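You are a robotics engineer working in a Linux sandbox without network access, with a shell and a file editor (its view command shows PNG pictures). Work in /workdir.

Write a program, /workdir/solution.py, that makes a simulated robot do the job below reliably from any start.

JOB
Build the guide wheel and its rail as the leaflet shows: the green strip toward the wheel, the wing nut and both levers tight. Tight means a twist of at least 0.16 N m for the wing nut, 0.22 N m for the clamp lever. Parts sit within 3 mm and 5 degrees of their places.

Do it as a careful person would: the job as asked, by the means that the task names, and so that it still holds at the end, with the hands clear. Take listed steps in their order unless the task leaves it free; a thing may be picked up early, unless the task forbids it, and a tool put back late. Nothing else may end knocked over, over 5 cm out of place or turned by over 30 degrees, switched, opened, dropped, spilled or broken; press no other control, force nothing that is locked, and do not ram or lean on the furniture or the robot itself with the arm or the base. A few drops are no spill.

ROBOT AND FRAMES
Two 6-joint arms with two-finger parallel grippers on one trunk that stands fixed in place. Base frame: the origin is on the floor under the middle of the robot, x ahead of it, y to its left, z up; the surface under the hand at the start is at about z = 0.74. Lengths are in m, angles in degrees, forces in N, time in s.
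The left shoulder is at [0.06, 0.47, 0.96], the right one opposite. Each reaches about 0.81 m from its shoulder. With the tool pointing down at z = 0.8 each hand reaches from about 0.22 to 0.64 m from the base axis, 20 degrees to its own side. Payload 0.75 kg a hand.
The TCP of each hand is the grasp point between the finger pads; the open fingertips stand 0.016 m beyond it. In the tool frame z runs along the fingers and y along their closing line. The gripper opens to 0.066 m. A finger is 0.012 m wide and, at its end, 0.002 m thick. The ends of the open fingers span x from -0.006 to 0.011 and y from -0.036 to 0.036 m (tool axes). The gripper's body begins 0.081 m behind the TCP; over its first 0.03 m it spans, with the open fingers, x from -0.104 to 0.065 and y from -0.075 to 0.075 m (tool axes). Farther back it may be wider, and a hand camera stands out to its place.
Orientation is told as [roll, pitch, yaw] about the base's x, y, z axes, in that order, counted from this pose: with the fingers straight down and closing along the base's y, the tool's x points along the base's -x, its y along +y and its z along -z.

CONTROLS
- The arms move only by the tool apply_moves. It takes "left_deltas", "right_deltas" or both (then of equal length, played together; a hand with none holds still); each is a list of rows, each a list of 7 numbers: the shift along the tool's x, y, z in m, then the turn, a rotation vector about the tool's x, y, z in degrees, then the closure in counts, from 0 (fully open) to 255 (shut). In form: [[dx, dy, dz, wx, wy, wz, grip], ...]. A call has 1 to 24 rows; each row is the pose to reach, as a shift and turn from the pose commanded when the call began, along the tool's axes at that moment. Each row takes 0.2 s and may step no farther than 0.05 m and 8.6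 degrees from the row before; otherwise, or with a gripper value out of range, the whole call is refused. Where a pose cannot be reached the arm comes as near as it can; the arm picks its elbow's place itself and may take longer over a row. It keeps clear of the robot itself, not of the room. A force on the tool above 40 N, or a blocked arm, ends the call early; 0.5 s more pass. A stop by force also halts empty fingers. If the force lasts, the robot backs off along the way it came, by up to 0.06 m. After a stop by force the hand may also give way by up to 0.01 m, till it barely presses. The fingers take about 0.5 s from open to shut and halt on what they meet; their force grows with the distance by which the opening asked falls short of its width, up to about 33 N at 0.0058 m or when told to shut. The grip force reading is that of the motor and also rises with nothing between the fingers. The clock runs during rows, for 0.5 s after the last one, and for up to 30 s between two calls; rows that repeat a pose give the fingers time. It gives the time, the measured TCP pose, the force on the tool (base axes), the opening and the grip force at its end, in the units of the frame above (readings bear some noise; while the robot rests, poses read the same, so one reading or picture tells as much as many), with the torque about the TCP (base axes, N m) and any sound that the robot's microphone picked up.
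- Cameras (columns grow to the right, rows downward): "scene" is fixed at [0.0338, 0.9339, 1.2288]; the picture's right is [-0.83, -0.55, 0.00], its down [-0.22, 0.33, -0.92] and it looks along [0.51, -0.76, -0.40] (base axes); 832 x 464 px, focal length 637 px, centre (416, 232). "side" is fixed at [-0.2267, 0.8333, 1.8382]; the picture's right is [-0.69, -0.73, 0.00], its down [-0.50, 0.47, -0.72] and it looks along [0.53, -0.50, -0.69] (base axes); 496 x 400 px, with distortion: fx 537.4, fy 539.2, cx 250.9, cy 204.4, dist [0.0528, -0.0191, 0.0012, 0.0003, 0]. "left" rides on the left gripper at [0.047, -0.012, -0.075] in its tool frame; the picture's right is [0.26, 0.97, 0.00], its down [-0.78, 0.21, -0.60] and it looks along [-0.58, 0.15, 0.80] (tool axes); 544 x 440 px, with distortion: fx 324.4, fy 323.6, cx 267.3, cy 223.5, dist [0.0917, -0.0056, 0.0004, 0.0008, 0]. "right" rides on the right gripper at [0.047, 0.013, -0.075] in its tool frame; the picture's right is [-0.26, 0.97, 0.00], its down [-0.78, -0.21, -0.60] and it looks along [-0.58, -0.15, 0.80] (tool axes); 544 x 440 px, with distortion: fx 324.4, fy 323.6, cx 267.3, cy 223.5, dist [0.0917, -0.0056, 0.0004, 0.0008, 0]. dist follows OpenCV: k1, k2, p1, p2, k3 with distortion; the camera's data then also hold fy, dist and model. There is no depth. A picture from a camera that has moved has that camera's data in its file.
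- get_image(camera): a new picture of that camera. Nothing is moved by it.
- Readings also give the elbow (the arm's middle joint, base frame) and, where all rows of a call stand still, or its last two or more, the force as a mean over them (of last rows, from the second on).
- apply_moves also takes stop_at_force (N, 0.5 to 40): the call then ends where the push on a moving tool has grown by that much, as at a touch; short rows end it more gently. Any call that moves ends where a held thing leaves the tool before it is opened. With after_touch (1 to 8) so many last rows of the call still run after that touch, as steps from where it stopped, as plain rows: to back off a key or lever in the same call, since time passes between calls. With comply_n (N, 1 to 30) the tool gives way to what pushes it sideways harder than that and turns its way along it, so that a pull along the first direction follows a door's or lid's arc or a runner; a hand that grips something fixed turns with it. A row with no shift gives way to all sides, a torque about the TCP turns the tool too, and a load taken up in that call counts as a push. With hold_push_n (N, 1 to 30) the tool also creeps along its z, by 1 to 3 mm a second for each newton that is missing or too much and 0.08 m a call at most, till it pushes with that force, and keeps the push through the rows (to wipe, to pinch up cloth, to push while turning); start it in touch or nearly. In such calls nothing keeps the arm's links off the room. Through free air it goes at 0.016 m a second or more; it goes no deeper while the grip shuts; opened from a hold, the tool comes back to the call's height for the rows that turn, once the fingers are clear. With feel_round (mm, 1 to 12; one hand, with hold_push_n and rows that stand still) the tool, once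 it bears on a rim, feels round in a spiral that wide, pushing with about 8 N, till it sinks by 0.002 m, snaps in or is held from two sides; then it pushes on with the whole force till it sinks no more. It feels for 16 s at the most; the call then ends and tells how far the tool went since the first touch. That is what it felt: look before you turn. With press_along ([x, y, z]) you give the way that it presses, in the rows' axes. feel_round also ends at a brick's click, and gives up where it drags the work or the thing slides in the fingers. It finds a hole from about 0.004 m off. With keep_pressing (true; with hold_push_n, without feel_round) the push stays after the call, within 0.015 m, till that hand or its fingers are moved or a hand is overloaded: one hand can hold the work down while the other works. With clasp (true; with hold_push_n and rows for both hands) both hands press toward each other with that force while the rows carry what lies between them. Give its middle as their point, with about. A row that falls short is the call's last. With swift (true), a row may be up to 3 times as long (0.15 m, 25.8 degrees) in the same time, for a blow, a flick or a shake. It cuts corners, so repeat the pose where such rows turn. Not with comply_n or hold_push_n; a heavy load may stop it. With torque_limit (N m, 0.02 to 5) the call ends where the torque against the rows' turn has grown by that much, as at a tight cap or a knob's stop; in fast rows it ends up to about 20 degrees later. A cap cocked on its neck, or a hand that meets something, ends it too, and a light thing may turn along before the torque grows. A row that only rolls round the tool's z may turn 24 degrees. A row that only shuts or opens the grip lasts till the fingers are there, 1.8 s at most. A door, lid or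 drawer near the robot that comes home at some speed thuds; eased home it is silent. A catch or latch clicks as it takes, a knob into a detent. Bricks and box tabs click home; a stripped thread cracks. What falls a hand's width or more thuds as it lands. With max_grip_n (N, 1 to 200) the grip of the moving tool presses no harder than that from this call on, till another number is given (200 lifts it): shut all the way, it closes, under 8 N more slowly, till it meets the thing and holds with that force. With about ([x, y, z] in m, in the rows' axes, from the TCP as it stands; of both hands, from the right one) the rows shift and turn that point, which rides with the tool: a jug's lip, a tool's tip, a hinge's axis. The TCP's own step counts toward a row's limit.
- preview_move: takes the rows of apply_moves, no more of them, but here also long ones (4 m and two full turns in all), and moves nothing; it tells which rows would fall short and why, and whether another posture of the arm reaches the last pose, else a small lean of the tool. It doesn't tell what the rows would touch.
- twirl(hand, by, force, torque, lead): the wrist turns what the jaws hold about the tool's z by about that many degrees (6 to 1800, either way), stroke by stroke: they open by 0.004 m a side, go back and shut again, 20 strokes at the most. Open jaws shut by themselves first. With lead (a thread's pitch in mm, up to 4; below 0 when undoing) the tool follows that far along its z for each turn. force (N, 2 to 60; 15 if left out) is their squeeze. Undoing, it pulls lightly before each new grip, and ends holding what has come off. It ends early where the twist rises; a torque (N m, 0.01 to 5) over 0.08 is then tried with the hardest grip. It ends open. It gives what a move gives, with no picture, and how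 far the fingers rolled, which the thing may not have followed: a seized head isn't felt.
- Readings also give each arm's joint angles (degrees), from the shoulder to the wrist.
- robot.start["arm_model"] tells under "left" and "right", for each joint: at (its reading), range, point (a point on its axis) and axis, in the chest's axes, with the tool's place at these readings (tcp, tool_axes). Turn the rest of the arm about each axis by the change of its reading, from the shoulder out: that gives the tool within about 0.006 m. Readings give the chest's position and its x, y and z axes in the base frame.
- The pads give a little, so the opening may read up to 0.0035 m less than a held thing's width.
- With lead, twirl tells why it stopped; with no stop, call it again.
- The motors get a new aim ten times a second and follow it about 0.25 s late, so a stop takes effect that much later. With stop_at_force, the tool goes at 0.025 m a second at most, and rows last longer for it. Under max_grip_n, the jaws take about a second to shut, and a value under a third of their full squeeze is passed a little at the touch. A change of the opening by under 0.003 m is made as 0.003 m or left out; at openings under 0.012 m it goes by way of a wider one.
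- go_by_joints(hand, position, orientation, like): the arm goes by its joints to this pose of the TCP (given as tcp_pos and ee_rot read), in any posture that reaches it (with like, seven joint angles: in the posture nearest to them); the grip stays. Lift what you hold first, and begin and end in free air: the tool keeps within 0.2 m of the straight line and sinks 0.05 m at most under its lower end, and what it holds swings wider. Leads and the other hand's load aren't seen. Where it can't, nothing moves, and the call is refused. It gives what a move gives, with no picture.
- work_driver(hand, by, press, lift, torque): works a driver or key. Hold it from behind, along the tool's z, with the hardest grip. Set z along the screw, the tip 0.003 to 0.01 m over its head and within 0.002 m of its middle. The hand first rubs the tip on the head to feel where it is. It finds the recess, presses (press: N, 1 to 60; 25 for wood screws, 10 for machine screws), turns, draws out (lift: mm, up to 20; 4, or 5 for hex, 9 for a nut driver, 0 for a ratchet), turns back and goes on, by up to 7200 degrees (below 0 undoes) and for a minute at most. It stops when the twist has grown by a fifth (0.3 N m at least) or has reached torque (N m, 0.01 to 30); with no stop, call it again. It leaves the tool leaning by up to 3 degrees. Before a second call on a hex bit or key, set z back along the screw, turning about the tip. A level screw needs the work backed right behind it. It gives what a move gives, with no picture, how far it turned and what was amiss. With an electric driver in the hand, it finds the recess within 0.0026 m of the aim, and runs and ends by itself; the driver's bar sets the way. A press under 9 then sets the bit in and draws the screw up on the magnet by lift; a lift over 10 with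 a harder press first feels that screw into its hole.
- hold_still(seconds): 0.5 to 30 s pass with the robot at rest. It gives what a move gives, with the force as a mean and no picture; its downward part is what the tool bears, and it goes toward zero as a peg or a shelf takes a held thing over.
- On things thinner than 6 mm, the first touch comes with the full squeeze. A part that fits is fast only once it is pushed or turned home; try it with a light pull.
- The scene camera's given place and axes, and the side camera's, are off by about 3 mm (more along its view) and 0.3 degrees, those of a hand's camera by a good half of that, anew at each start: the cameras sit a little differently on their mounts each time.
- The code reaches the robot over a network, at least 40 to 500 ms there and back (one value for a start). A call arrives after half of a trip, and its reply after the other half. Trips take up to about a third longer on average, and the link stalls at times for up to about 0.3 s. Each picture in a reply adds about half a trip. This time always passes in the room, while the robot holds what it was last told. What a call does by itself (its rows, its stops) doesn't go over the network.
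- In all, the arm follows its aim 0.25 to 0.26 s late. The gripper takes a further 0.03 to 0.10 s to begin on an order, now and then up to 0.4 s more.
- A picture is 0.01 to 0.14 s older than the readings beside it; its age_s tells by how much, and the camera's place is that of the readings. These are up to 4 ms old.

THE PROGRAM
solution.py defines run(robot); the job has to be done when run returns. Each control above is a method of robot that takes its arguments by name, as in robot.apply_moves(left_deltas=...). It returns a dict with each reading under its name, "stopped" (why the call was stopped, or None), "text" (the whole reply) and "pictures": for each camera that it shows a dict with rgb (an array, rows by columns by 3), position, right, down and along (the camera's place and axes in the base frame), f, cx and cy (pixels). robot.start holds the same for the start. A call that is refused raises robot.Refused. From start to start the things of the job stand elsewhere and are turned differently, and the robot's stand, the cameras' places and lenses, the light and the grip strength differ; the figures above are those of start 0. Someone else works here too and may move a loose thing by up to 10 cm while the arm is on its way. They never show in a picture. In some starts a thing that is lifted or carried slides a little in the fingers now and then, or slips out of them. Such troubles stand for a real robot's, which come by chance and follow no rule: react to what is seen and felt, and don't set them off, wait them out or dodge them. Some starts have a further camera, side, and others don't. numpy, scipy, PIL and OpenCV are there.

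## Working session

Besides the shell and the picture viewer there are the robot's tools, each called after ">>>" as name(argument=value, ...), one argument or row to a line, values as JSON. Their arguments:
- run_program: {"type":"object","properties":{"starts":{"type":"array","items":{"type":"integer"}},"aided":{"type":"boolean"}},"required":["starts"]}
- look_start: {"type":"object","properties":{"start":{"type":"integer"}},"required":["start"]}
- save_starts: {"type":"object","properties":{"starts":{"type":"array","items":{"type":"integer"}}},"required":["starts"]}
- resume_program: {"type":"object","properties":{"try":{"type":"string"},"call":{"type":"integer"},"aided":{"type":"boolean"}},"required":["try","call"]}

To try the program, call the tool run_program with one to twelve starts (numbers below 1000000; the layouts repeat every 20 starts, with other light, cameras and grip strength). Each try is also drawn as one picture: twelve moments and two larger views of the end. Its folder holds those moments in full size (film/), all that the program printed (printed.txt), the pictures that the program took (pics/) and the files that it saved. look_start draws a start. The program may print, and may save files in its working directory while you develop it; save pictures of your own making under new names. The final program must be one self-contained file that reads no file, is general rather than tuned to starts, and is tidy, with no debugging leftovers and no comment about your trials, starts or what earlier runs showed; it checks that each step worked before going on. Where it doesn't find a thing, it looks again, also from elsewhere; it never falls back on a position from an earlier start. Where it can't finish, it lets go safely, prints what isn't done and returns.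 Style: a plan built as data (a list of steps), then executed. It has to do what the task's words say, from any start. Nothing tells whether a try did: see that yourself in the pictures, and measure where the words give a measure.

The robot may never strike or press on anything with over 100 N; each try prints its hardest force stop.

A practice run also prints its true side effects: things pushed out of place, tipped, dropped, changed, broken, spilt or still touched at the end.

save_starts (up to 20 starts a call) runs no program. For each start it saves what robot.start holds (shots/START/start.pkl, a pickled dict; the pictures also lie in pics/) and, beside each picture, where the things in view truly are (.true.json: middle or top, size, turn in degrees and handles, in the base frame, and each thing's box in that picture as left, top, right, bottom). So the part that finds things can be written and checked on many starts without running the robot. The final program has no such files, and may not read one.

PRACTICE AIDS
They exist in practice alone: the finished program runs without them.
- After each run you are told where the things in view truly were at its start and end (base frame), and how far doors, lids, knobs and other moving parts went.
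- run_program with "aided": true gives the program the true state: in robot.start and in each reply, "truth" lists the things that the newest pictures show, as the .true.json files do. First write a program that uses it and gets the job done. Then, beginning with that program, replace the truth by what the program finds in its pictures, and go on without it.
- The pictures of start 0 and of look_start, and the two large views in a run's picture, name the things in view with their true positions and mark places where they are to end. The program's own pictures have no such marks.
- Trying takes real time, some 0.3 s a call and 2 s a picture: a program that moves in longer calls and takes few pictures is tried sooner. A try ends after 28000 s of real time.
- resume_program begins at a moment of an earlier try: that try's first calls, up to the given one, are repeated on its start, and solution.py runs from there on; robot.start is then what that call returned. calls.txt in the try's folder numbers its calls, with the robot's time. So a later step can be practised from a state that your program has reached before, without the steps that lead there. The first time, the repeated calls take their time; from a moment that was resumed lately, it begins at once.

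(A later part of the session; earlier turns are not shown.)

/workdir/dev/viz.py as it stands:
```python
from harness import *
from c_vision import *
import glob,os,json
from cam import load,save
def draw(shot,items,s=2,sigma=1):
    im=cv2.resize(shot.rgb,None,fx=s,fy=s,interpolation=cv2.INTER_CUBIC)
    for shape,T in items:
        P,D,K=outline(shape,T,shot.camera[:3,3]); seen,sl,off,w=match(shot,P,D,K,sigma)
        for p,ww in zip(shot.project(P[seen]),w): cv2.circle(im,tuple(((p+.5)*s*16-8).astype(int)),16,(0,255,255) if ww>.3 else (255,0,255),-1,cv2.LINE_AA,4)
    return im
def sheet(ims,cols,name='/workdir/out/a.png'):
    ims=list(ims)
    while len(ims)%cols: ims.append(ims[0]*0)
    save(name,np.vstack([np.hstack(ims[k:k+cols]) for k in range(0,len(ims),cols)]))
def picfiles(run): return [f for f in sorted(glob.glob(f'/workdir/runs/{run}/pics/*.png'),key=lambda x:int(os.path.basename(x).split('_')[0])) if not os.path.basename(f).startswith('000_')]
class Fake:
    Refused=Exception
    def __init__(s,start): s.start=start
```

```bash
cd /workdir && cat src/h_cell.py src/j_handling.py src/m_job.py
```

```text
from g_planner import *  # DEV


# ---------------------------------------------------------------- moving about the bench

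PARK = np.array([0.3, 0.45, 1.0])
PASSING = 20 * MM
SWEEP = np.array([0.7, 0.7, 0.5, 0.2, 0.25, 0.1])
SHOULDER = np.eye(6)[1]
SHRUGS = sorted(itertools.product(np.array([0, 7, 15, 28]) * DEG, repeat=2), key=sum)
RISES = sorted(itertools.product(np.array([0, 25, 50, 90, 140]) * MM, repeat=2), key=sum)


def bearing(arm, point):
    return np.arctan2(*(point - arm.shoulder)[1::-1])


def low_ways(start, goal):
    """Closely spaced poses on ways from start to goal, turning either way round; the lowest ways come first."""
    for first, last in RISES:
        a, b = raised(start, first), raised(goal, last)
        twist = twist_to(a, b)
        for turn in [twist[:3], twist[:3] - 2 * np.pi * unit(twist[:3])][:1 + (abs(twist[2]) > np.pi / 2)]:
            way = swept(a, np.r_[turn, twist[3:]], steps_for(np.r_[turn, twist[3:]], 3 * MM, DEG))
            share = np.arange(1, len(way) + 1) / len(way)
            way[:, 2, 3] -= max(twist[5], 0) * (share - share ** 2)
            yield np.array([*between(start, a, 3 * MM), *way, *between(b, goal, 3 * MM)])


class Cell:
    """The robot at its bench: it moves the arms clear of things, and looks."""

    def __init__(self, robot):
        self.rig = Rig(robot)
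        self.arms = self.rig.arms
        self.scene = Shot(robot.start["pictures"]["scene"])
        self.in_work = self.bound_for = None
        self.begin(plate_guess(self.scene)[1])

    def begin(self, plate):
        """Starts afresh from a rough pose of the plate."""
        self.room = Room(plate, leaflet_guess(self.scene, plate)[1])
        self.calibration = Calibration(self.arms, plate)

    def nearest_arm(self, point):
        return min(self.arms.values(), key=lambda arm: np.linalg.norm(point - arm.shoulder))

    def look(self, arm):
        self.rig.call("hold_still", seconds=0.5)
        shot = Shot(self.rig.call("get_image", camera=arm.side)["pictures"][arm.side], arm.camera_at(arm.q)[0])
        shot.hide_fingers(arm.tool, arm.opening)
        return shot

    def leeway(self, arm, tools):
        """By how much the hand and its load clear things, beyond what is asked, on a way through tool poses."""
        points, margins = hand_skin(arm.side, arm.opening)
        if arm.thing:
            carried_points = put(arm.held, arm.thing.skin)
            points, margins = np.vstack([points, carried_points]), np.r_[margins, 0 * carried_points[:, 0]]
        solids = Solids(self.room.contents(arm.thing))
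        gaps = np.array([self.room.clearance((points, margins), T, solids, PASSING) for T in tools])
        gone = np.r_[0, np.cumsum(np.linalg.norm(np.diff(np.array(tools)[:, :3, 3], axis=0), axis=1))]
        asked = np.minimum(PASSING, np.minimum(gaps[0] + 0.2 * gone, gaps[-1] + 0.2 * (gone[-1] - gone)))
        return (gaps - asked).min() + 2 * MM

    def travel(self, arm, goal):
        """Goes to a tool pose by the joints, with the shoulder raised on the way as far as it takes."""
        def shortfall(way):
            return max(-self.leeway(arm, [arm.tool_at(q) for a, b in itertools.pairwise(way) for q in
                                          np.linspace(a, b, int(np.linalg.norm(SWEEP * (b - a)) / 0.02) + 2)]), 0)

        end = arm.joints_for(goal)
        ways = [(0, [arm.aim, arm.aim - first * SHOULDER, end - last * SHOULDER, end]) for first, last in SHRUGS]
        if (way := cheapest(ways, shortfall, 0.8 * PASSING)[1]) is None:
            raise Trouble(f"the {arm.side} arm has no free way")
        for a, b in itertools.pairwise(way):
            for q in np.linspace(a, b, int(np.ceil(np.abs(b - a).max() / (75 * DEG))) + 1)[1:]:
                arm.go(q)

    def carry(self, arm, goal):
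        """Takes a held part to a tool pose slowly, level and low; by the joints only if there is no such way."""
        start = arm.tool_at(arm.aim)
        bearable = max(follow(arm, [T], arm.load) for T in (start, goal)) + 3
        for way in low_ways(start, goal):
            if follow(arm, way, arm.load, 6 * DEG) < bearable and self.leeway(arm, [*way[::5], goal]) >= 0:
                return arm.glide(way)
        self.travel(arm, goal)

    def park(self, arm):
        place = pose(PARK * [1, arm.sign, 1], TOOL_DOWN)
        if np.abs(twist_to(arm.tool, place)[3:]).max() > 0.05:
            self.travel(arm, place)

    def call_up(self, arm, goal):
        """Sends one arm to a tool pose, with the other one out of its way."""
        for other in self.arms.values():
            if other is not arm:
                self.park(other)
        self.travel(arm, goal)
from i_survey import *  # DEV


# ---------------------------------------------------------------- taking, laying and threading parts

STRIDE = 12 * MM
PRESS = 8 * MM
HOME = 2.5 * MM
MIDDLE = np.zeros(3)
# The strip in front of the plate, which both hands reach.
FRONT = [Prism(rectangle(-200, -70, -260, 260), 0, 1)]
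TRIES = np.array([[0, 0, 0], [0, 0, 0], [1, 1, 0], [-1, -1, 0], [1, -1, 0], [-1, 1, 0], [0, 0, 0]]) * 1.3 * MM
SLIDES = [pose(PAD + UP * out * MM, ry(swing * DEG)) @ pose(-PAD) for out in (0, 5) for swing in (0, -9, 9, -18, 18)]
SWINGS = [pose(PAD, ry(way * swing * DEG)) @ pose(-PAD) for swing in range(27, 120, 9) for way in (1, -1)]


class Handler(Surveyor):
    """Takes parts up, lays them down and threads them on posts."""

    def check_lying(self, arm, thing):
        """Makes sure of a loose part's pose from close by."""
        shot = self.look(arm)
        fit = self.fit_lying(shot, thing, thing.pose, 4.5, [4, 4, 1.5], 10)
        self.note_fit("lying", shot, thing, thing.pose, fit)  # DEV
        if fit.score < 0.3:
            raise Trouble(f"the {thing.kind} is not where it was")
        thing.pose = fit.pose

    def check_hold(self, arm):
        """Makes sure of how a part sits in the fingers, in which it may have slid."""
        shot, thing = self.look(arm), arm.thing
        if not arm.holding:
            raise Trouble(f"the {thing.kind} has slipped out")
        axes = carried(put(arm.tool @ arm.held, MIDDLE) - put(arm.tool, PAD)) @ np.kron(np.eye(2), arm.tool[:3, :3])
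        doubt = axes @ spread([1.5, 3, 1.5], [2, 0.7, 2]) @ axes.T
        fits = [self.fit(shot, thing, arm.tool @ slide @ arm.held, doubt, 6) for slide in SLIDES]
        if max(fit.score for fit in fits) < 0.42:
            turns = [pose(PAD, rot(arm.tool[2, :3] * turn * DEG)) @ pose(-PAD) for turn in range(-33, 34, 6)]
            fits += [self.fit(shot, thing, arm.tool @ slide @ arm.held, doubt, 6) for slide in SWINGS + turns]
        fit = max(fits, key=lambda fit: fit.support * (1.12 if fit is fits[0] else 1))
        self.note_fit("hold", shot, arm.thing, arm.tool @ arm.held, fit, fits)  # DEV
        if fit.score < 0.28:
            raise Trouble(f"the {thing.kind} is not seen well in the fingers")
        arm.held = inv(arm.tool) @ fit.pose
        slide = arm.held @ arm.grasp.hold
        allowed = (16 if arm.grasp.family else 36) * DEG
        if np.linalg.norm(rotvec(slide[:3, :3])) > allowed or np.linalg.norm(put(slide, PAD) - PAD) > 9 * MM:
            raise Trouble(f"the {thing.kind} has slid too far in the fingers")

    def check_post(self, arm, thing, place, heights):
        """Looks for a part on its post near some heights over its seat, and returns how far it is from being seated."""
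        shot = self.look(arm)
        turns = np.arange(0, {"nut": 180, "lever": 360}.get(thing.kind, 1), 30) * DEG
        guesses = [pose(self.room.over(place.post, place.seat + height), rz(yaw_of(thing.pose) + turn))
                   for height in heights for turn in turns]
        doubt = spread([3, 3, 20], [3, 3, 3]) if thing.kind == "tyre" else spread([0.3, 0.3, 20], [1, 1, 3])
        fits = [self.fit(shot, thing, guess, doubt, 8) for guess in guesses]
        fit = max(fits, key=lambda fit: fit.support)
        self.note_fit("post", shot, thing, guesses[0], fit, fits)  # DEV
        if fit.score < 0.26:
            raise Trouble(f"the {thing.kind} is not seen on its post")
        off = fit.pose[:3, 3] - self.room.over(place.post, place.seat)
        if thing.kind == "tyre":
            thing.pose = fit.pose
            return max(abs(off[2]) + 0.035 * tilt_of(fit.pose), 0.8 * np.hypot(*off[:2]))
        thing.pose = pose(self.room.over(place.post, place.seat + off[2]), rz(yaw_of(fit.pose)))
        return abs(off[2])

    def come_to(self, arm, thing, grasp):
        """Sets the open fingers round a part."""
        self.check_lying(arm, thing)
        arm.grasp = grasp
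        arm.jaws(grasp.opening)
        arm.creep(approach(thing.pose @ grasp.hold)[1], PAD, 15 * MM)
        self.check_lying(arm, thing)
        tool = thing.pose @ grasp.hold
        arm.creep(raised(tool, 7 * MM), PAD)
        if not arm.settle(tool, PAD, 2.7 * MM):
            raise Trouble(f"the fingers do not get round the {thing.kind}")

    def shut(self, arm, thing):
        arm.jaws(0)
        if not -4.5 * MM < arm.opening - arm.grasp.width < 3.5 * MM:
            raise Trouble(f"the fingers do not hold the {thing.kind} as they should")
        arm.thing, arm.held = thing, inv(arm.tool) @ thing.pose
        arm.held[1, 3] -= put(arm.held @ arm.grasp.hold, PAD)[1]

    def lift(self, arm):
        """Lifts a held part straight up till it is clear of the bench and of any post that it is on."""
        T = arm.tool @ arm.held
        to_tips = put(self.room.plate, list(POSTS.values())) - T[:3, 3]
        rise = max([self.room.plate[2, 3] + LIFT - put(T, arm.thing.skin)[:, 2].min(),
                    *(z + HOVER for x, y, z in to_tips if np.hypot(x, y) < 0.01)])
        if rise > 3 * MM:
            arm.slide(raised(arm.tool, rise), 8 * MM)

    def take(self, thing, move):
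        arm, grasp = move.arm, move.grasp
        for T in [thing.pose] if move.goal is None else [move.goal, thing.pose]:
            self.glance(arm, put(T @ inv(thing.pose), thing.middle))
        self.in_work, self.bound_for, self.room.fresh = thing, None, False
        self.call_up(arm, approach(thing.pose @ grasp.hold)[0])
        self.come_to(arm, thing, grasp)
        self.shut(arm, thing)
        arm.load = WEIGHTS.get(thing.kind, 0)
        self.lift(arm)
        self.check_hold(arm)

    def release(self, arm):
        """Eases off, lets go and backs away."""
        arm.load, tool = 0, arm.tool
        arm.relax()
        if arm.thing:
            arm.thing.pose = tool @ arm.held
        arm.jaws(arm.grasp.loose)
        arm.thing = arm.grasp = None
        arm.play(through([tool, *approach(tool)[1::-1]], 10 * MM))
        arm.jaws(JAW)

    def has_room(self, arm, tool):
        return self.room.clearance(hand_skin(arm.side, arm.opening), tool, Solids(self.room.contents(arm.thing)), 0) > -4 * MM

    def lay(self, arm, goal):
        thing, self.bound_for = arm.thing, None
        self.carry(arm, raised(goal, LIFT) @ arm.grasp.hold)
        with contextlib.suppress(Trouble):
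            self.check_hold(arm)
        tool = goal @ inv(arm.held)
        if follow(arm, approach(tool)) == np.inf or not self.has_room(arm, tool):
            tool = goal @ arm.grasp.hold
        lowest = min(put(tool @ arm.held, thing.skin)[:, 2].min(), put(tool, FINGER_SKIN)[:, 2].min() - 2 * MM)
        tool = raised(tool, self.room.plate[2, 3] - lowest)
        arm.creep(raised(tool, 8 * MM), PAD, 8 * MM)
        arm.slide(raised(tool, -1 * MM), 3 * MM)
        self.release(arm)
        thing.pose = moved(goal, (thing.middle - put(goal @ inv(thing.pose), thing.middle)) * [1, 1, 0])
        self.check_lying(arm, thing)

    def shift(self, thing, move):
        self.take(thing, move)
        self.lay(move.arm, move.goal)

    def in_front(self, T, thing):
        return Solids([(FRONT, self.room.plate)]).gap(put(T, thing.skin)) < 0.01

    def lay_aside(self, thing, onward=None):
        """Moves a part to a side of the bench, if it can be so that it goes on easily from there."""
        planner = Planner(self.room, self.arms, thing)
        spots = [T for T in planner.spots()
                 if not self.in_front(T, thing) and np.linalg.norm(T[:3, 3] - thing.pose[:3, 3]) > 0.1]
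        move = onward and planner.staging(spots, onward)[1] or planner.staging(spots)[1]
        if not move:
            raise Trouble(f"the {thing.kind} cannot be laid aside")
        self.shift(thing, move)

    def clear_way(self, *places):
        """Lays aside the loose parts that those in the places would shut in, or that are in the rail's way."""
        for thing in self.room.loose():
            own = [place for place in PLACES if place.kind == thing.kind and not self.room.at(place)]
            ahead = [(SHAPES[place.kind], self.room.seated(place))
                     for place in places if PLACES.index(place) < PLACES.index(own[0])]
            points = put(thing.pose, thing.skin)
            if not ahead or Solids(ahead).gap(points, enough=0.35) >= 0.35:
                continue
            now, later = (Planner(self.room, self.arms, thing, self.room.loose(), solids) for solids in ((), ahead))
            covered = min(Solids(ahead).gap(points + UP * rise) for rise in (0, LIFT / 2, LIFT)) < 8 * MM
            in_way = RAIL in places and thing.kind == "lever" and self.in_front(thing.pose, thing)
            if covered or in_way or later.takings().min() > now.takings().min() + 3:
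                place = min(own, key=lambda place: np.linalg.norm(self.room.seated(place)[:3, 3] - thing.middle))
                self.lay_aside(thing, lambda T: later.onward(T, place))

    def make_room(self, things, plan):
        """Lays aside a neighbour without which there would be a plan for one of the things."""
        for thing, other in itertools.product(things, self.room.loose()):
            near = self.in_front(other.pose, other) or np.linalg.norm(other.middle - thing.middle) < 0.25
            if other is not thing and near and plan(Planner(self.room, self.arms, thing, [other])):
                return self.lay_aside(other)
        raise Trouble(f"there is no way to move the {things[0].kind}")

    def fetch(self, place):
        """Takes a part up so that it can go on its post, laying it down on the way where need be."""
        for _ in range(4):
            if not (things := self.room.loose(place.kind)):
                raise Trouble(f"no {place.kind} is found")
            plans = [(*Planner(self.room, self.arms, thing).next_move(place), thing) for thing in things]
            cost, move, thing = min(plans, key=lambda plan: plan[0])
            self.note_plan(place, cost, move)  # DEV
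            if move is None:
                self.make_room(things, lambda planner: planner.next_move(place)[1])
            elif move.goal is None:
                self.take(thing, move)
                return move.arm
            else:
                self.shift(thing, move)
        raise Trouble(f"the {place.kind} cannot be taken so that it fits")

    def heights(self, holes, seated):
        """How far a held part is over its seated pose. holes tells for each hand the point that it answers for."""
        return {arm: (put(arm.tool @ arm.held, hole) - put(seated, hole))[2] for arm, hole in holes.items()}

    def bring(self, holes, goal, count=2):
        self.rig.play({arm: arm.line(goal @ inv(arm.held), count=count) for arm in holes})

    def check_holds(self, holes):
        for arm in holes:
            self.check_hold(arm)

    def sink(self, holes, seated, height, enough):
        """Lowers a held part toward a height, and feels round for the hole wherever it stays higher than enough."""
        self.bring(holes, raised(seated, height), 3)
        for arm in holes:
            if self.heights(holes, seated)[arm] > enough:
                arm.feel_round()
        return max(self.heights(holes, seated).values()) <= enough

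    def enter(self, holes, seated, tip):
        """Gets a part that is held over its posts onto their tips."""
        for aside in TRIES:
            self.check_holds(holes)
            if not all(self.has_room(arm, raised(seated, tip - 5 * MM) @ inv(arm.held)) for arm in holes):
                raise Trouble("the hand has no room with the part as it is held")
            for above in (14 * MM, 8 * MM, 3 * MM):
                goal = moved(seated, aside + UP * (tip + above))
                self.bring(holes, goal)
                for arm, hole in holes.items():
                    arm.allow_for(goal @ inv(arm.held), put(arm.held, hole))
            if self.sink(holes, moved(seated, aside), tip - PRESS, tip - 2.2 * MM):
                return
            self.bring(holes, raised(seated, tip + HOVER), 8)
        raise Trouble("a part does not go onto its post")

    def lower(self, holes, seated):
        """Takes a part down its posts to its seat."""
        setbacks = 0
        while (height := max(self.heights(holes, seated).values())) > HOME:
            if not self.sink(holes, seated, max(height - STRIDE, -5 * MM), max(height - 6 * MM, HOME)):
                setbacks += 1
                if setbacks > 4:
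                    raise Trouble("a part does not go down its post")
                self.bring(holes, raised(seated, max(self.heights(holes, seated).values()) + 4 * MM))
                self.check_holds(holes)

    def offer(self, arm, place):
        """Carries a part over its post; returns its seated pose and the height of the post's tip over that."""
        planner, tip = Planner(self.room, self.arms, arm.thing), POSTS[place.post][2] - place.seat
        for grasp in (arm.grasp._replace(hold=inv(arm.held)), arm.grasp):
            if (seated := planner.fitting(arm, place, grasp)[1]) is not None:
                self.bound_for = place
                self.carry(arm, raised(seated, tip + HOVER) @ grasp.hold)
                return seated, tip
        raise Trouble(f"the {place.kind} cannot be brought to its post")

    def thread(self, place):
        """Puts a part on its post and sees that it sits on its seat."""
        if self.room.at(place):
            return
        arm = self.fetch(place)
        thing = arm.thing
        seated, tip = self.offer(arm, place)
        self.enter({arm: MIDDLE}, seated, tip)
        self.lower({arm: MIDDLE}, seated)
        self.release(arm)
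        if self.check_post(arm, thing, place, [0]) > HOME:
            raise Trouble(f"the {thing.kind} does not sit on its seat")
        thing.place = place
from l_screws import *  # DEV


# ---------------------------------------------------------------- the job

ATTEMPTS = 6


class Fitter(ScrewFitter):
    """Does the steps of the job, and gets things back in order when one goes wrong."""

    def put_down(self, arm):
        """Lays a held part on a free spot, or else where it was taken; lets go of one that its thread holds."""
        try:
            self.lift(arm)
        except Halt:
            return self.release(arm)
        planner, arm.grasp = Planner(self.room, self.arms, arm.thing), arm.grasp._replace(hold=inv(arm.held))
        ways = [(approach(T @ arm.grasp.hold), T) for T in planner.spots(*RESTS[arm.thing.kind])]
        way = cheapest([(follow(arm, way[0], arm.load), way) for way in ways],
                       lambda way: planner.crowding(arm, way[0], arm.grasp.loose, planner.solids))[1]
        self.lay(arm, way[1] if way else arm.thing.pose)

    def free_hands(self):
        """Gets the empty hands away from the work, and puts down what is held."""
        for arm in self.arms.values():
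            if arm.grasp and not arm.holding:
                self.release(arm)
            elif arm.closure and not arm.grasp:
                arm.slide(backed(arm.tool, 30 * MM), 10 * MM)
                arm.jaws(JAW)
        holders = [arm for arm in self.arms.values() if arm.holding]
        if holders and holders[0].grasp.family == "end":
            self.take_rail_back(holders)
        elif holders:
            self.put_down(holders[0])

    def find_on_post(self, thing, place):
        """Looks for a part that was let go of at its place; it counts as fitted if it is seen on its seat."""
        if thing.kind == "rail":
            for arm in self.arms.values():
                self.park(arm)
                self.face(arm, self.room.over(arm.side, RAIL.seat), 0.2, 20, lowest=0)
                self.check_rail(thing, [arm])
        else:
            arm = self.nearest_arm(self.room.over(place.post, 0))
            tip = POSTS[place.post][2] - place.seat
            self.face(arm, self.room.over(place.post, place.seat + 20 * MM), 0.22, 20, lowest=0)
            off = self.check_post(arm, thing, place, [tip - 5 * MM] if thing.kind in THREADED else np.arange(0, tip, 5 * MM))
            if off > HOME and thing.kind not in THREADED:
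                return self.room.gain(thing)
        self.room.gain(thing)
        thing.place = place

    def recover(self):
        """Frees the hands, and finds out where the part in work has got to."""
        self.free_hands()
        thing = self.in_work
        if thing and not thing.place:
            self.room.lose(thing)
            if self.bound_for:
                with contextlib.suppress(Trouble):
                    return self.find_on_post(thing, self.bound_for)
            self.relocate(thing)
        elif self.room.missing and self.room.things:
            self.survey()

    def attempt(self, step):
        """Tries a step till it has worked, and tells whether it has."""
        for tried in range(ATTEMPTS):
            try:
                if tried:
                    self.recover()
                step.action(self, *step.places)
                return True
            except (Trouble, ValueError, cv2.error) as trouble:
                print(f"{step.title}: {trouble}")
                self.note_trouble(step, trouble)  # DEV
        return False

    def stand_clear(self):
        self.free_hands()
        for arm in self.arms.values():
            self.park(arm)


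Step = namedtuple("Step", "title action places", defaults=[()])
PLAN = [
    Step("calibrate the arms on the base plate", Fitter.calibrate),
    Step("find the parts", Fitter.survey),
    Step("put the bush on the axle", Fitter.thread, WHEEL[:1]),
    Step("make way for the wheel", Fitter.clear_way, [*WHEEL[1:], NUT]),
    *[Step(f"put the {place.kind} on the axle", Fitter.thread, [place]) for place in WHEEL[1:]],
    Step("start the wing nut on the axle", Fitter.start_thread, [NUT]),
    Step("tighten the wing nut", Fitter.turn_nut, [NUT]),
    Step("make way for the rail", Fitter.clear_way, [*SLEEVES, RAIL]),
    *[Step(f"put a sleeve on the {place.post} stud", Fitter.thread, [place]) for place in SLEEVES],
    Step("put the rail on the studs", Fitter.fit_rail, [RAIL]),
    *[Step(f"{verb} the {place.post} lever", action, [place])
      for place in LEVERS for verb, action in (("start", Fitter.start_thread), ("tighten", Fitter.turn_lever))],
    Step("take the hands away", Fitter.stand_clear),
]


def run(robot):
    fitter = Fitter(robot)
    for number, step in enumerate(PLAN):
        if not fitter.attempt(step):
            fitter.attempt(PLAN[-1])
            print("Not done:", "; ".join(step.title for step in PLAN[number:-1]))
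            return
    print("The guide wheel and its rail are built.")
```

```bash
cd /workdir && cat src/b_arm.py; cat dev/st dev/lg dev/pics.py
```

```text
from a_base import *  # DEV


# ---------------------------------------------------------------- moving the arms

# Joint servos: degrees of sag per metre of lever arm, at rest, per N m of load, and their friction band.
SAG = np.array([[0, 0, 0], [-2.6, -2.3, -1.35], [0, -2.0, -0.45], [0, 0, -3.0], [0, 0, -1.05], [0, 0, 0]]) * DEG
SAG_AT_REST = np.array([0, 0.15, 0.12, 0, 0, 0]) * DEG
SOFTNESS = np.array([0.22, 0.35, 0.3, 1.4, 0.8, 1.0]) * DEG
BAND = np.array([0.1, 0.08, 0.3, 0.15, 0.22, 0.15]) * DEG
BAND_UNDER_LOAD = np.array([0, 1.27, 0.3, 0, 0, 0]) * DEG
STRETCHED, STRETCHED_PER_LOAD, INCH = -28 * DEG, 2.5 * DEG, 2.5 * DEG
RISING, SINKING = -1, 1
PACE = np.array([2.2, 2.2, 3, 6, 5, 6]) * DEG
# What is unknown about an arm: joint zeros, flex under its own weight, and how its camera sits.
UNKNOWN = np.r_[[3 * DEG] * 6, [0.6 * DEG] * 4, [0.2 * DEG] * 3, [1.7 * MM] * 3]


def stairs(a, b):
    """Legs from joint readings a to b in which shoulder and elbow never go opposite ways."""
    top = np.r_[a[0], np.minimum(a, b)[1:3], a[3:]]
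    if (a - top).max() < 0.3 * DEG:
        return [(b, SINKING)]
    return [(b, RISING)] if (b - top)[1:3].max() < 0.3 * DEG else [(top, RISING), (b, SINKING)]


class Arm:
    """One arm: its readings, its calibration, and commands that allow for sag and friction."""

    def __init__(self, rig, side):
        self.rig, self.side = rig, side
        self.sign = 1 if side == "left" else -1
        start = rig.robot.start
        self.shoulder = np.add(start["chest position"], start["arm_model"][side]["point"][1])
        self.errors = np.zeros(len(UNKNOWN))
        self.way = np.zeros(6)
        self.trim = np.zeros(3)
        self.load = 0.0
        self.closure = 0
        self.grasp = self.thing = self.held = None
        self.read(start)
        self.aim = self.q.copy()
        self.command = chain(self.shoulder, self.q)[0]

    def read(self, reply):
        """Takes the readings in; the joint angles are refined with the finer pose readings."""
        side, flip = self.side, -self.sign
        a = np.radians(reply[side + "_joint angles"])
        coarse = np.array([flip * a[0], a[1], a[3] - np.pi / 2, flip * a[4], a[5], flip * a[6]])
        roll, pitch, yaw = np.radians(reply[side + "_ee_rot"])
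        told = pose(reply[side + "_tcp_pos"], rz(yaw) @ ry(pitch) @ rx(roll) @ TOOL_DOWN)
        T, axes, points = chain(self.shoulder, coarse)
        weight = np.r_[[1 / 8e-4] * 3, [1e4] * 6, [1 / 6e-4] * 6]
        elbow = jacobian(axes, points, points[2])[3:] * [1, 1, 0, 0, 0, 0]
        A = np.vstack([jacobian(axes, points, T[:3, 3]), elbow, np.eye(6)])
        b = np.r_[twist_to(T, told), reply[side + "_elbow"] - points[2], np.zeros(6)]
        self.q = coarse + np.linalg.lstsq(A * weight[:, None], b * weight, rcond=None)[0]
        self.opening = reply[side + "_grip_width"]
        self.force, self.torque = np.array(reply[side + "_force"]), np.array(reply[side + "_torque"])

    def error_terms(self, q):
        """Maps the first ten unknowns to joint errors."""
        T, axes, points = chain(self.shoulder, q)
        arms = weight_arms(axes, points, T).sum(1)
        return np.c_[np.eye(6), np.diag(arms)[:, 1:5]]

    def true_joints(self, q):
        return q + self.error_terms(q) @ self.errors[:10]

    def tool_at(self, q):
        return chain(self.shoulder, self.true_joints(q))[0]

    @property
    def tool(self):
        return self.tool_at(self.q)

    @property
    def holding(self):
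        return self.thing is not None and self.opening > 0.4 * self.grasp.width

    @property
    def mount(self):
        return twisted(CAMERA_MOUNT[self.side], self.errors[10:])

    def camera_at(self, q):
        """Camera pose at joint readings q, and how it changes with the unknowns."""
        T, axes, points = chain(self.shoulder, self.true_joints(q))
        camera = T @ self.mount
        by_joints = jacobian(axes, points, camera[:3, 3])
        return camera, np.c_[by_joints @ self.error_terms(q), np.kron(np.eye(2), T[:3, :3])], by_joints

    def joints_for(self, T):
        q = postures(self.shoulder, T, REACH + 3 * MM)
        if np.isfinite(q).all():
            q = q - self.error_terms(q) @ self.errors[:10]
            if np.maximum(q - JOINT_HIGH, JOINT_LOW - q).max() < 1.5 * DEG:
                return np.minimum(q, JOINT_HIGH)
        raise Trouble(f"the {self.side} arm cannot reach a pose")

    def lead(self, q, way):
        """The pose to command so that joints that travel the given way come to rest at q."""
        T, axes, points = chain(self.shoulder, q)
        arms = weight_arms(axes, points, T)
        borne = self.load * jacobian(axes, points, T[:3, 3])[5]
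        band = BAND + BAND_UNDER_LOAD * np.abs(arms.sum(1))
        return q + (SAG * arms).sum(1) + SAG_AT_REST + SOFTNESS * borne + band * way

    @property
    def stretched(self):
        """The elbow angle beyond which the friction of the joints may read as a force that stops the arm."""
        return STRETCHED + STRETCHED_PER_LOAD * self.load

    def misled(self, halt):
        return "force on the tool" in str(halt) and self.q[2] < self.stretched

    def order(self, q, way):
        """Sends joints that travel the given way to readings q, and tells why they were stopped, if they were."""
        self.way, self.trim = way, np.zeros(3)
        c = self.lead(q, way)
        T, flip = chain(self.shoulder, c)[0], -self.sign
        like = np.degrees([flip * c[0], c[1], 0, c[2] + np.pi / 2, flip * c[3], c[4], flip * c[5]])
        stopped = self.rig.call("go_by_joints", hand=self.side, position=T[:3, 3].tolist(),
                                orientation=np.degrees(euler(T[:3, :3])).tolist(), like=like.tolist())["stopped"]
        self.aim, self.command = (self.q.copy(), chain(self.shoulder, self.q)[0]) if stopped else (q.copy(), T)
        return stopped

    def relax(self):
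        """Stays where the arm has got to, pressing on nothing."""
        self.order(self.q, np.zeros(6))

    def leg(self, q, sense=None):
        way = np.sign(q - self.q)
        way[1:3] = sense or way[1:3]
        if stopped := self.order(q, way):
            self.relax()
            raise Halt(stopped)

    def climb(self, goal):
        """Goes by the joints; where the arm is stretched by stairs, on which the friction of two joints cancels."""
        start = self.aim
        share = (self.stretched - start[2]) / (goal[2] - start[2] + 1e-9)
        corners = [start, start + share * (goal - start), goal] if 0.1 < share < 0.9 else [start, goal]
        for a, b in itertools.pairwise(corners):
            for q, sense in stairs(a, b) if a[2] + b[2] < 2 * self.stretched else [(b, None)]:
                if sense and (self.way[1:3] != sense).any():
                    self.leg(self.aim, sense)
                self.leg(q, sense)

    def inch(self, goal):
        for q in np.linspace(self.aim, goal, int(np.abs(goal - self.aim)[1:3].max() / INCH) + 2)[1:]:
            self.climb(q)

    def go(self, goal):
        """Goes to joint readings through free air."""
        try:
            self.climb(goal)
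        except Halt as halt:
            if not self.misled(halt):
                raise
            self.inch(goal)

    def line(self, goal, step=20 * MM, count=None):
        """Poses on the straight way from the last aim to goal."""
        return between(self.tool_at(self.aim), goal, step, count)

    def commands(self, poses):
        """What to command for the tool to pass through poses."""
        path = [self.joints_for(T) for T in poses]
        out, last = [], self.q if len(path) == 1 else self.aim
        for q in path:
            travel = q - last
            self.way = np.where(np.abs(travel) > 0.02 * DEG, np.sign(travel), self.way)
            out.append(moved(chain(self.shoulder, self.lead(q, self.way))[0], self.trim))
            last = q
        self.aim = path[-1].copy()
        return out

    def rows(self, commands):
        base, self.command = inv(self.command), commands[-1]
        steps = [base @ T for T in commands]
        return [[*T[:3, 3].tolist(), *np.degrees(rotvec(T[:3, :3])).tolist(), self.closure] for T in steps]

    def play(self, poses):
        self.rig.play({self: poses})

    def slide(self, goal, step=20 * MM):
        self.play(self.line(goal, step))

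    def glide(self, poses):
        """Passes along closely spaced poses, with all joints at a gentle pace."""
        effort = np.cumsum(np.linalg.norm(np.diff(postures(self.shoulder, poses), axis=0) / PACE, axis=1))
        self.play([poses[0], *poses[1:][np.diff(np.floor(effort), prepend=0) > 0], poses[-1]])

    def roll(self, angle, step=22 * DEG):
        """Turns the last joint alone."""
        self.aim[5] += angle
        count = int(abs(angle) / step) + 1
        self.rig.move({self: [self.command @ pose(R=rz(angle * (i + 1) / count)) for i in range(count)]})

    def push(self, point, direction):
        """The force with which a point of the tool presses along a direction, judged by how far it trails its aim."""
        T, axes, points = chain(self.shoulder, self.q)
        levers = direction @ jacobian(axes, points, put(T, point))[3:]
        return levers @ (self.aim - self.q) / (levers ** 2 @ SOFTNESS)

    def off(self, goal, point):
        return np.linalg.norm(put(goal, point) - put(self.tool, point))

    def allow_for(self, goal, point):
        """Allows from now on for what a point of the tool has missed its goal by."""
        self.trim = self.trim + 0.7 * np.clip(put(goal, point) - put(self.tool, point), -5 * MM, 5 * MM)

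    def creep(self, goal, point, step=4 * MM):
        self.slide(goal, step)
        self.allow_for(goal, point)

    def settle(self, goal, point, tolerance):
        """Gets a point of the tool to its goal, and leaves the joints with no lead through which they would drift."""
        for _ in range(6):
            self.creep(goal, point)
            if there := self.off(goal, point) < tolerance:
                break
        self.relax()
        return there

    def feel_round(self):
        """Presses down lightly and seeks the hole under a held part."""
        self.rig.call("apply_moves", **{self.side + "_deltas": self.rows([self.command] * 3)}, hold_push_n=3,
                      feel_round=4, press_along=(-self.command[2, :3]).tolist())
        self.relax()

    def jaws(self, opening):
        self.closure = int(round(255 * np.clip(1 - opening / JAW, 0, 1)))
        self.rig.move({self: [self.command] * 3})


class Rig:
    """The robot's controls, with both arms kept up to date."""

    def __init__(self, robot):
        self.robot = robot
        self.arms = {side: Arm(self, side) for side in HANDS}

    def call(self, control, **arguments):
        try:
            reply = getattr(self.robot, control)(**arguments)
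        except self.robot.Refused as refusal:
            raise Trouble(f"{control} was refused: {refusal}") from None
        if "left_tcp_pos" in reply:
            for arm in self.arms.values():
                arm.read(reply)
        return reply

    def move(self, commands):
        """Commands one or both tools to a few poses each; if they are stopped, they stay where they have got to."""
        rows = {arm.side + "_deltas": arm.rows(commands[arm]) for arm in commands}
        if stopped := self.call("apply_moves", **rows)["stopped"]:
            for arm in commands:
                arm.relax()
            raise Halt(stopped)

    def send(self, paths):
        """Takes the tools of one or both arms through equally many poses, in rows as short as they have to be."""
        legs = {arm: list(itertools.pairwise([arm.command, *arm.commands(path)])) for arm, path in paths.items()}
        counts = np.max([[steps_for(twist_to(a, b), 48 * MM, 8.4 * DEG) for a, b in legs[arm]] for arm in legs], 0)
        commands = {arm: [T for (a, b), count in zip(legs[arm], counts) for T in between(a, b, 0, count)] for arm in legs}
        for first in range(0, counts.sum(), 24):
            self.move({arm: commands[arm][first:first + 24] for arm in commands})

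    def play(self, paths):
        """Like send, but inches past a stop that friction may have caused."""
        try:
            self.send(paths)
        except Halt as halt:
            if not (misled := [arm for arm in paths if arm.misled(halt)]):
                raise
            path = paths[misled[0]]
            done = min(nearest(path, misled[0].tool) + 2, len(path))
            for arm in paths:
                arm.inch(arm.joints_for(paths[arm][done - 1]))
            if done < len(path):
                self.play({arm: paths[arm][done:] for arm in paths})
#!/bin/bash
# st RUN STEP [skip] [count] [grep]
a=$(grep -n "^STEP $2 " /workdir/runs/$1/log.txt | head -1 | cut -d: -f1); a=$((a+${3:-0}))
/workdir/dev/lg $1 $a,$((a+${4:-60})) | sed 's/stopped \(in row [0-9]* \)\?(\(left\|right\) hand): the force on the tool passed[^<]*/\1FORCE /; s/ sd \[[^]]*\]//; s/ w 0\.0/ w/' | grep -E "${5:-.}" | cut -c1-165
#!/bin/bash
# compact log view: lg RUN [sed range]
sed 's/ T \[[^]]*\]//; s/  */ /g; s/\[ /[/g; s/ \]/]/g' /workdir/runs/$1/log.txt | sed -n "${2:-1,\$}p" | cut -c1-200
import sys,pickle,cv2,numpy as np
from viz import sheet
P=pickle.load(open('/workdir/runs/'+sys.argv[1]+'/pics.pkl','rb')); a=sys.argv[2:]
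P=[p if p.ndim==3 else cv2.imdecode(p,1) for p in P]
cols=int(a[0]); sc=float(a[1]); idx=[j for x in a[2:] for j in (range(int(x.split('-')[0]),min(int(x.split('-')[1])+1,len(P))) if '-' in x else [int(x)])] or range(len(P))
sheet([cv2.resize(P[i],None,fx=sc,fy=sc,interpolation=cv2.INTER_AREA if sc<1 else cv2.INTER_CUBIC) for i in idx],cols)
```

```bash
cd /workdir && dev/st 058_start315 11 0 90; python3 dev/pics.py 058_start315 2 1 55 56 57 58
```

```text
STEP 11 make way for the rail cpu 105
go travel l n776 [-46. 33. -45. 1. 78. 2.] [0.47 0.05 1.08] |F| 25 
go travel l n777 [-46. 33. -45. 1. 78. 2.] [0.47 0.05 1.06] |F| 5 
go travel l n778 [-37. 33. -29. 1. 78. 1.] [0.49 0.15 0.96] |F| 4 
go travel l n779 [-25. 13. -6. 0. 79. -1.] [0.46 0.29 1.01] |F| 13 
go travel l n780 [-5. -21. 33. 1. 79. -3.] [0.3 0.45 1.] |F| 8 
go travel r n781 [6. -9. 20. -1. 89. 2.] [0.33 -0.45 1.02] |F| 8 
 glance s101 1 0.00
go travel r n784 [28. 27. -28. -1. 86. 2.] [0.51 -0.23 1.02] |F| 15 
go travel r n785 [28. 27. -28. -1. 86. 2.] [0.51 -0.23 1.03] |F| 13 
go travel r n786 [28. 27. -45. -1. 87. 2.] [0.54 -0.22 1.14] |F| 6 
go travel r n787 [28. 27. -46. -1. 86. 2.] [0.55 -0.21 1.12] |F| 9 
go travel r n788 [37. 40. -46. -1. 86. 2.] [0.52 -0.13 0.99] |F| 13 
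 glance s102 1 0.28
go travel r n791 [36. 42. -41. 0. 69. 55.] [0.56 -0.11 0.96] |F| 5 
go travel r n792 [35. 43. -37. 1. 53. 109.] [0.59 -0.1 0.94] |F| 5 
go travel r n793 [34. 45. -32. 1. 37. 163.] [0.62 -0.09 0.92] |F| 4 
go travel r n794 [34. 52. -32. 2. 36. 163.] [0.61 -0.09 0.84] |F| 12 
 see 55 s103 lying lever 0.58/132 [0. 0. -1.3] [1. 0.8 -0.1] at [641.8 -83.7 758.2] yaw 158
jaws r n797 t1133 tcp [608.5 -92.4 833.3] err [-2.6 4.4 1.9] [0.5 0. 0.2] F [-3.6, -1.7, 5.7] w47 
come_to r n798 t1135 tcp [641.8 -65.3 803.8] err [2.7 11.2 22.3] [2.1 -1.3 -0.3] F [-13.6, -7.6, 11.7] w47 
 see 56 s104 lying lever 0.57/146 [0.2 -0.1 -0.4] [0.3 0.5 -0.2] at [642.1 -83.2 758.] yaw 157
come_to r n801 t1138 tcp [643.8 -63.9 803.1] err [4.3 12. 28.9] [3.3 -2.3 -0.6] F [5.4, 5.0, 16.2] w469 
settle r n802 t1139 tcp [644.3 -63.7 804.1] err [4.7 12.2 37.] [4.5 -3.3 -1.2] F [15.1, 12.6, 18.3] w467 
settle r n803 t1140 tcp [644. -64.8 805.1] err [4.5 11.1 37.9] [5.7 -3.8 -2.4] F [28.6, 22.4, 15.2] w466 
settle r n804 t1142 tcp [643.4 -64.7 805.5] err [3.8 11.2 38.3] [6.8 -4. -3.1] F [23.0, 16.3, -1.1] w469 
settle r n805 t1143 tcp [641.8 -65.4 806.7] err [2.2 10.6 39.5] [7.4 -4.4 -3.3] F [21.7, 16.5, 0.9] w469 
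settle r n806 t1144 tcp [635.2 -67.1 799.5] err [-4.3 8.8 32.4] [6.5 -4.2 -2.4] F [5.1, 5.0, 0.8] w47 
settle r n807 t1145 tcp [634.2 -67.5 798.] err [-5.4 8.5 30.8] [6.2 -4.1 -2.] F [-2.9, -0.7, 4.3] w47 
go relax r n808 [35. 61. -40. 1. 28. 169.] [0.64 -0.06 0.82] |F| 14 
TROUBLE n808 make way for the rail the fingers do not get round the lever < come_to:79 take:103 shift:140 lay_aside:154 clear_way:170
go relax r n809 [35. 61. -40. 1. 28. 169.] [0.64 -0.06 0.82] |F| 9 
jaws r n810 t1148 tcp [632.5 -64.8 797.9] err [-1.8 2.4 -0.1] [0.2 0.1 0.1] F [-2.9, -1.2, -1.4] w41 
release r n811 t1151 tcp [600.7 -89.1 856.7] err [-1.8 1.2 -0.7] [0. 0.1 0.2] F [17.1, 12.8, -5.2] w41 
jaws r n812 t1152 tcp [600.5 -89.3 856.3] err [-2.1 1. -1.1] [0. 0. 0.2] F [6.2, 5.2, -5.9] w66 
go travel r n813 [37. 46. -28. 1. 36. 144.] [0.59 -0.07 0.88] |F| 18 
go travel r n814 [37. 46. -28. 1. 37. 144.] [0.59 -0.07 0.9] |F| 11 
go travel r n815 [38. 46. -35. 1. 50. 113.] [0.57 -0.07 0.93] |F| 5 
go travel r n816 [41. 46. -47. 0. 74. 57.] [0.53 -0.06 0.97] |F| 5 
go travel r n817 [44. 46. -60. -1. 98. 2.] [0.47 -0.08 1.02] |F| 13 
go travel r n820 [44. 37. -60. -1. 98. 2.] [0.46 -0.09 1.11] |F| 6 
go travel r n821 [44. 37. -59. -1. 97. 2.] [0.46 -0.09 1.09] |F| 15 
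go travel r n822 [37. 37. -44. -1. 97. 2.] [0.48 -0.15 1.01] |F| 8 
go travel r n825 [35. 39. -41. -1. 76. 2.] [0.55 -0.14 0.98] |F| 5 
 find lever 0.63*0.66 [642. -84. 758.] yaw 156 tilt 95
 find lever 0.53*0.18 [660. -49. 758.] yaw -30 tilt 93
 find lever 0.44*0.10 [668. -72. 758.] yaw -78 tilt 95
go travel r n828 [35. 39. -41. -1. 76. 2.] [0.55 -0.14 1.] |F| 6 
go travel r n829 [35. 29. -41. -1. 76. 2.] [0.53 -0.15 1.1] |F| 7 
go travel r n830 [35. 29. -41. -1. 76. 2.] [0.54 -0.14 1.08] |F| 6 
go travel r n831 [30. 29. -28. -1. 82. 2.] [0.51 -0.21 0.99] |F| 3 
go travel r n832 [22. 9. -2. -1. 93. 2.] [0.4 -0.34 1.02] |F| 12 
 glance s108 1 0.00
go travel r n835 [30. 27. -28. -1. 89. 2.] [0.49 -0.22 1.01] |F| 15 
go travel r n836 [30. 27. -28. -1. 89. 2.] [0.49 -0.22 1.02] |F| 7 
go travel r n837 [30. 27. -48. -1. 89. 2.] [0.53 -0.2 1.14] |F| 9 
go travel r n838 [30. 27. -47. -1. 88. 2.] [0.53 -0.2 1.12] |F| 4 
go travel r n839 [37. 41. -47. -1. 86. 2.] [0.52 -0.13 0.99] |F| 10 
 glance s109 1 0.20
go travel r n842 [33. 43. -36. 11. 57. 76.] [0.57 -0.09 0.94] |F| 7 
go travel r n843 [31. 44. -28. 21. 34. 138.] [0.62 -0.09 0.92] |F| 5 
go travel r n844 [30. 44. -27. 22. 30. 150.] [0.62 -0.1 0.91] |F| 5 
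go travel r n845 [30. 51. -26. 23. 29. 150.] [0.62 -0.1 0.83] |F| 7 
 see 57 s110 lying lever 0.57/143 [-4.2 -9.7 1.7] [0.3 0.2 0.7] at [641.8 -83.9 758.3] yaw 158
jaws r n848 t1203 tcp [615.1 -108.4 822.2] err [0.3 -2.3 -2.] [0.1 0.3 -0.5] F [0.6, 0.0, 2.7] w599 
come_to r n849 t1205 tcp [648.7 -95.4 786.2] err [9.5 -17.9 8.7] [-0.5 0. -0.3] F [-8.6, -5.0, 3.2] w6 STOP in row 4 FORCE 
go relax r n850 [32. 60. -36. 11. 23. 153.] [0.65 -0.09 0.81] |F| 5 
go inch r n851 [32. 60. -36. 11. 23. 153.] [0.66 -0.08 0.82] |F| 6 
go inch r n852 [32. 60. -36. 11. 23. 153.] [0.66 -0.08 0.83] |F| 9 
go inch r n853 [32. 60. -36. 11. 23. 153.] [0.65 -0.09 0.8] |F| 4 
go inch r n854 [32. 60. -36. 9. 22. 154.] [0.64 -0.07 0.78] |F| 29 
 see 58 s111 lying lever 0.63/151 [-0.1 -0.1 -0.2] [0.8 0.6 -0.6] at [642.6 -83.3 757.7] yaw 157
come_to r n857 t1213 tcp [651. -94.6 789.1] err [11. -17.7 19.3] [-1.3 -1.2 0.5] F [-6.5, -4.2, 4.1] w601 STOP in row 2 FORCE 
go relax r n858 [32. 60. -36. 10. 22. 153.] [0.66 -0.09 0.81] |F| 1 
go inch r n859 [32. 60. -36. 10. 23. 153.] [0.66 -0.08 0.83] |F| 6 
go inch r n860 [32. 60. -37. 9. 22. 154.] [0.66 -0.08 0.83] |F| 8 
go inch r n861 [32. 60. -37. 9. 22. 154.] [0.66 -0.09 0.8] |F| 4 
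go inch r n862 [32. 61. -37. 9. 22. 154.] [0.64 -0.07 0.78] |F| 14 STOP FORCE 
go relax r n863 [32. 61. -37. 10. 22. 154.] [0.66 -0.09 0.81] |F| 3 
TROUBLE n863 make way for the rail FORCE < leg:136 cli
go relax r n864 [32. 61. -37. 10. 22. 154.] [0.66 -0.09 0.81] |F| 2 
jaws r n865 t1222 tcp [654.4 -92.5 793.3] err [0. -0.1 0.7] [-0. -0. 0.1] F [-4.1, -3.3, -0.9] w409 
release r n866 t1225 tcp [620.3 -116.3 847.8] err [-0.5 1.4 -1.7] [0.1 0.1 0.2] F [16.5, 9.7, -5.4] w409 
jaws r n867 t1226 tcp [619.9 -117.2 847.6] err [-0.9 0.4 -1.9] [0.1 0.1 -0.] F [10.1, 7.2, -6.2] w659 
go travel r n868 [34. 44. -28. 9. 37. 117.] [0.6 -0.08 0.92] |F| 7 
go travel r n869 [38. 42. -39. 6. 58. 76.] [0.56 -0.06 0.98] |F| 8 
go travel r n870 [44. 39. -59. -1. 98. 2.] [0.46 -0.09 1.09] |F| 6 
go travel r n871 [44. 39. -59. -1. 98. 2.] [0.47 -0.08 1.07] |F| 11 
go travel r n872 [44. 46. -59. -1. 98. 2.] [0.47 -0.08 1.] |F| 18 
go travel r n875 [44. 46. -61. -1. 99. 2.] [0.47 -0.08 1.02] |F| 14 
go travel r n876 [44. 38. -60. -1. 98. 2.] [0.46 -0.09 1.11] |F| 10 
```

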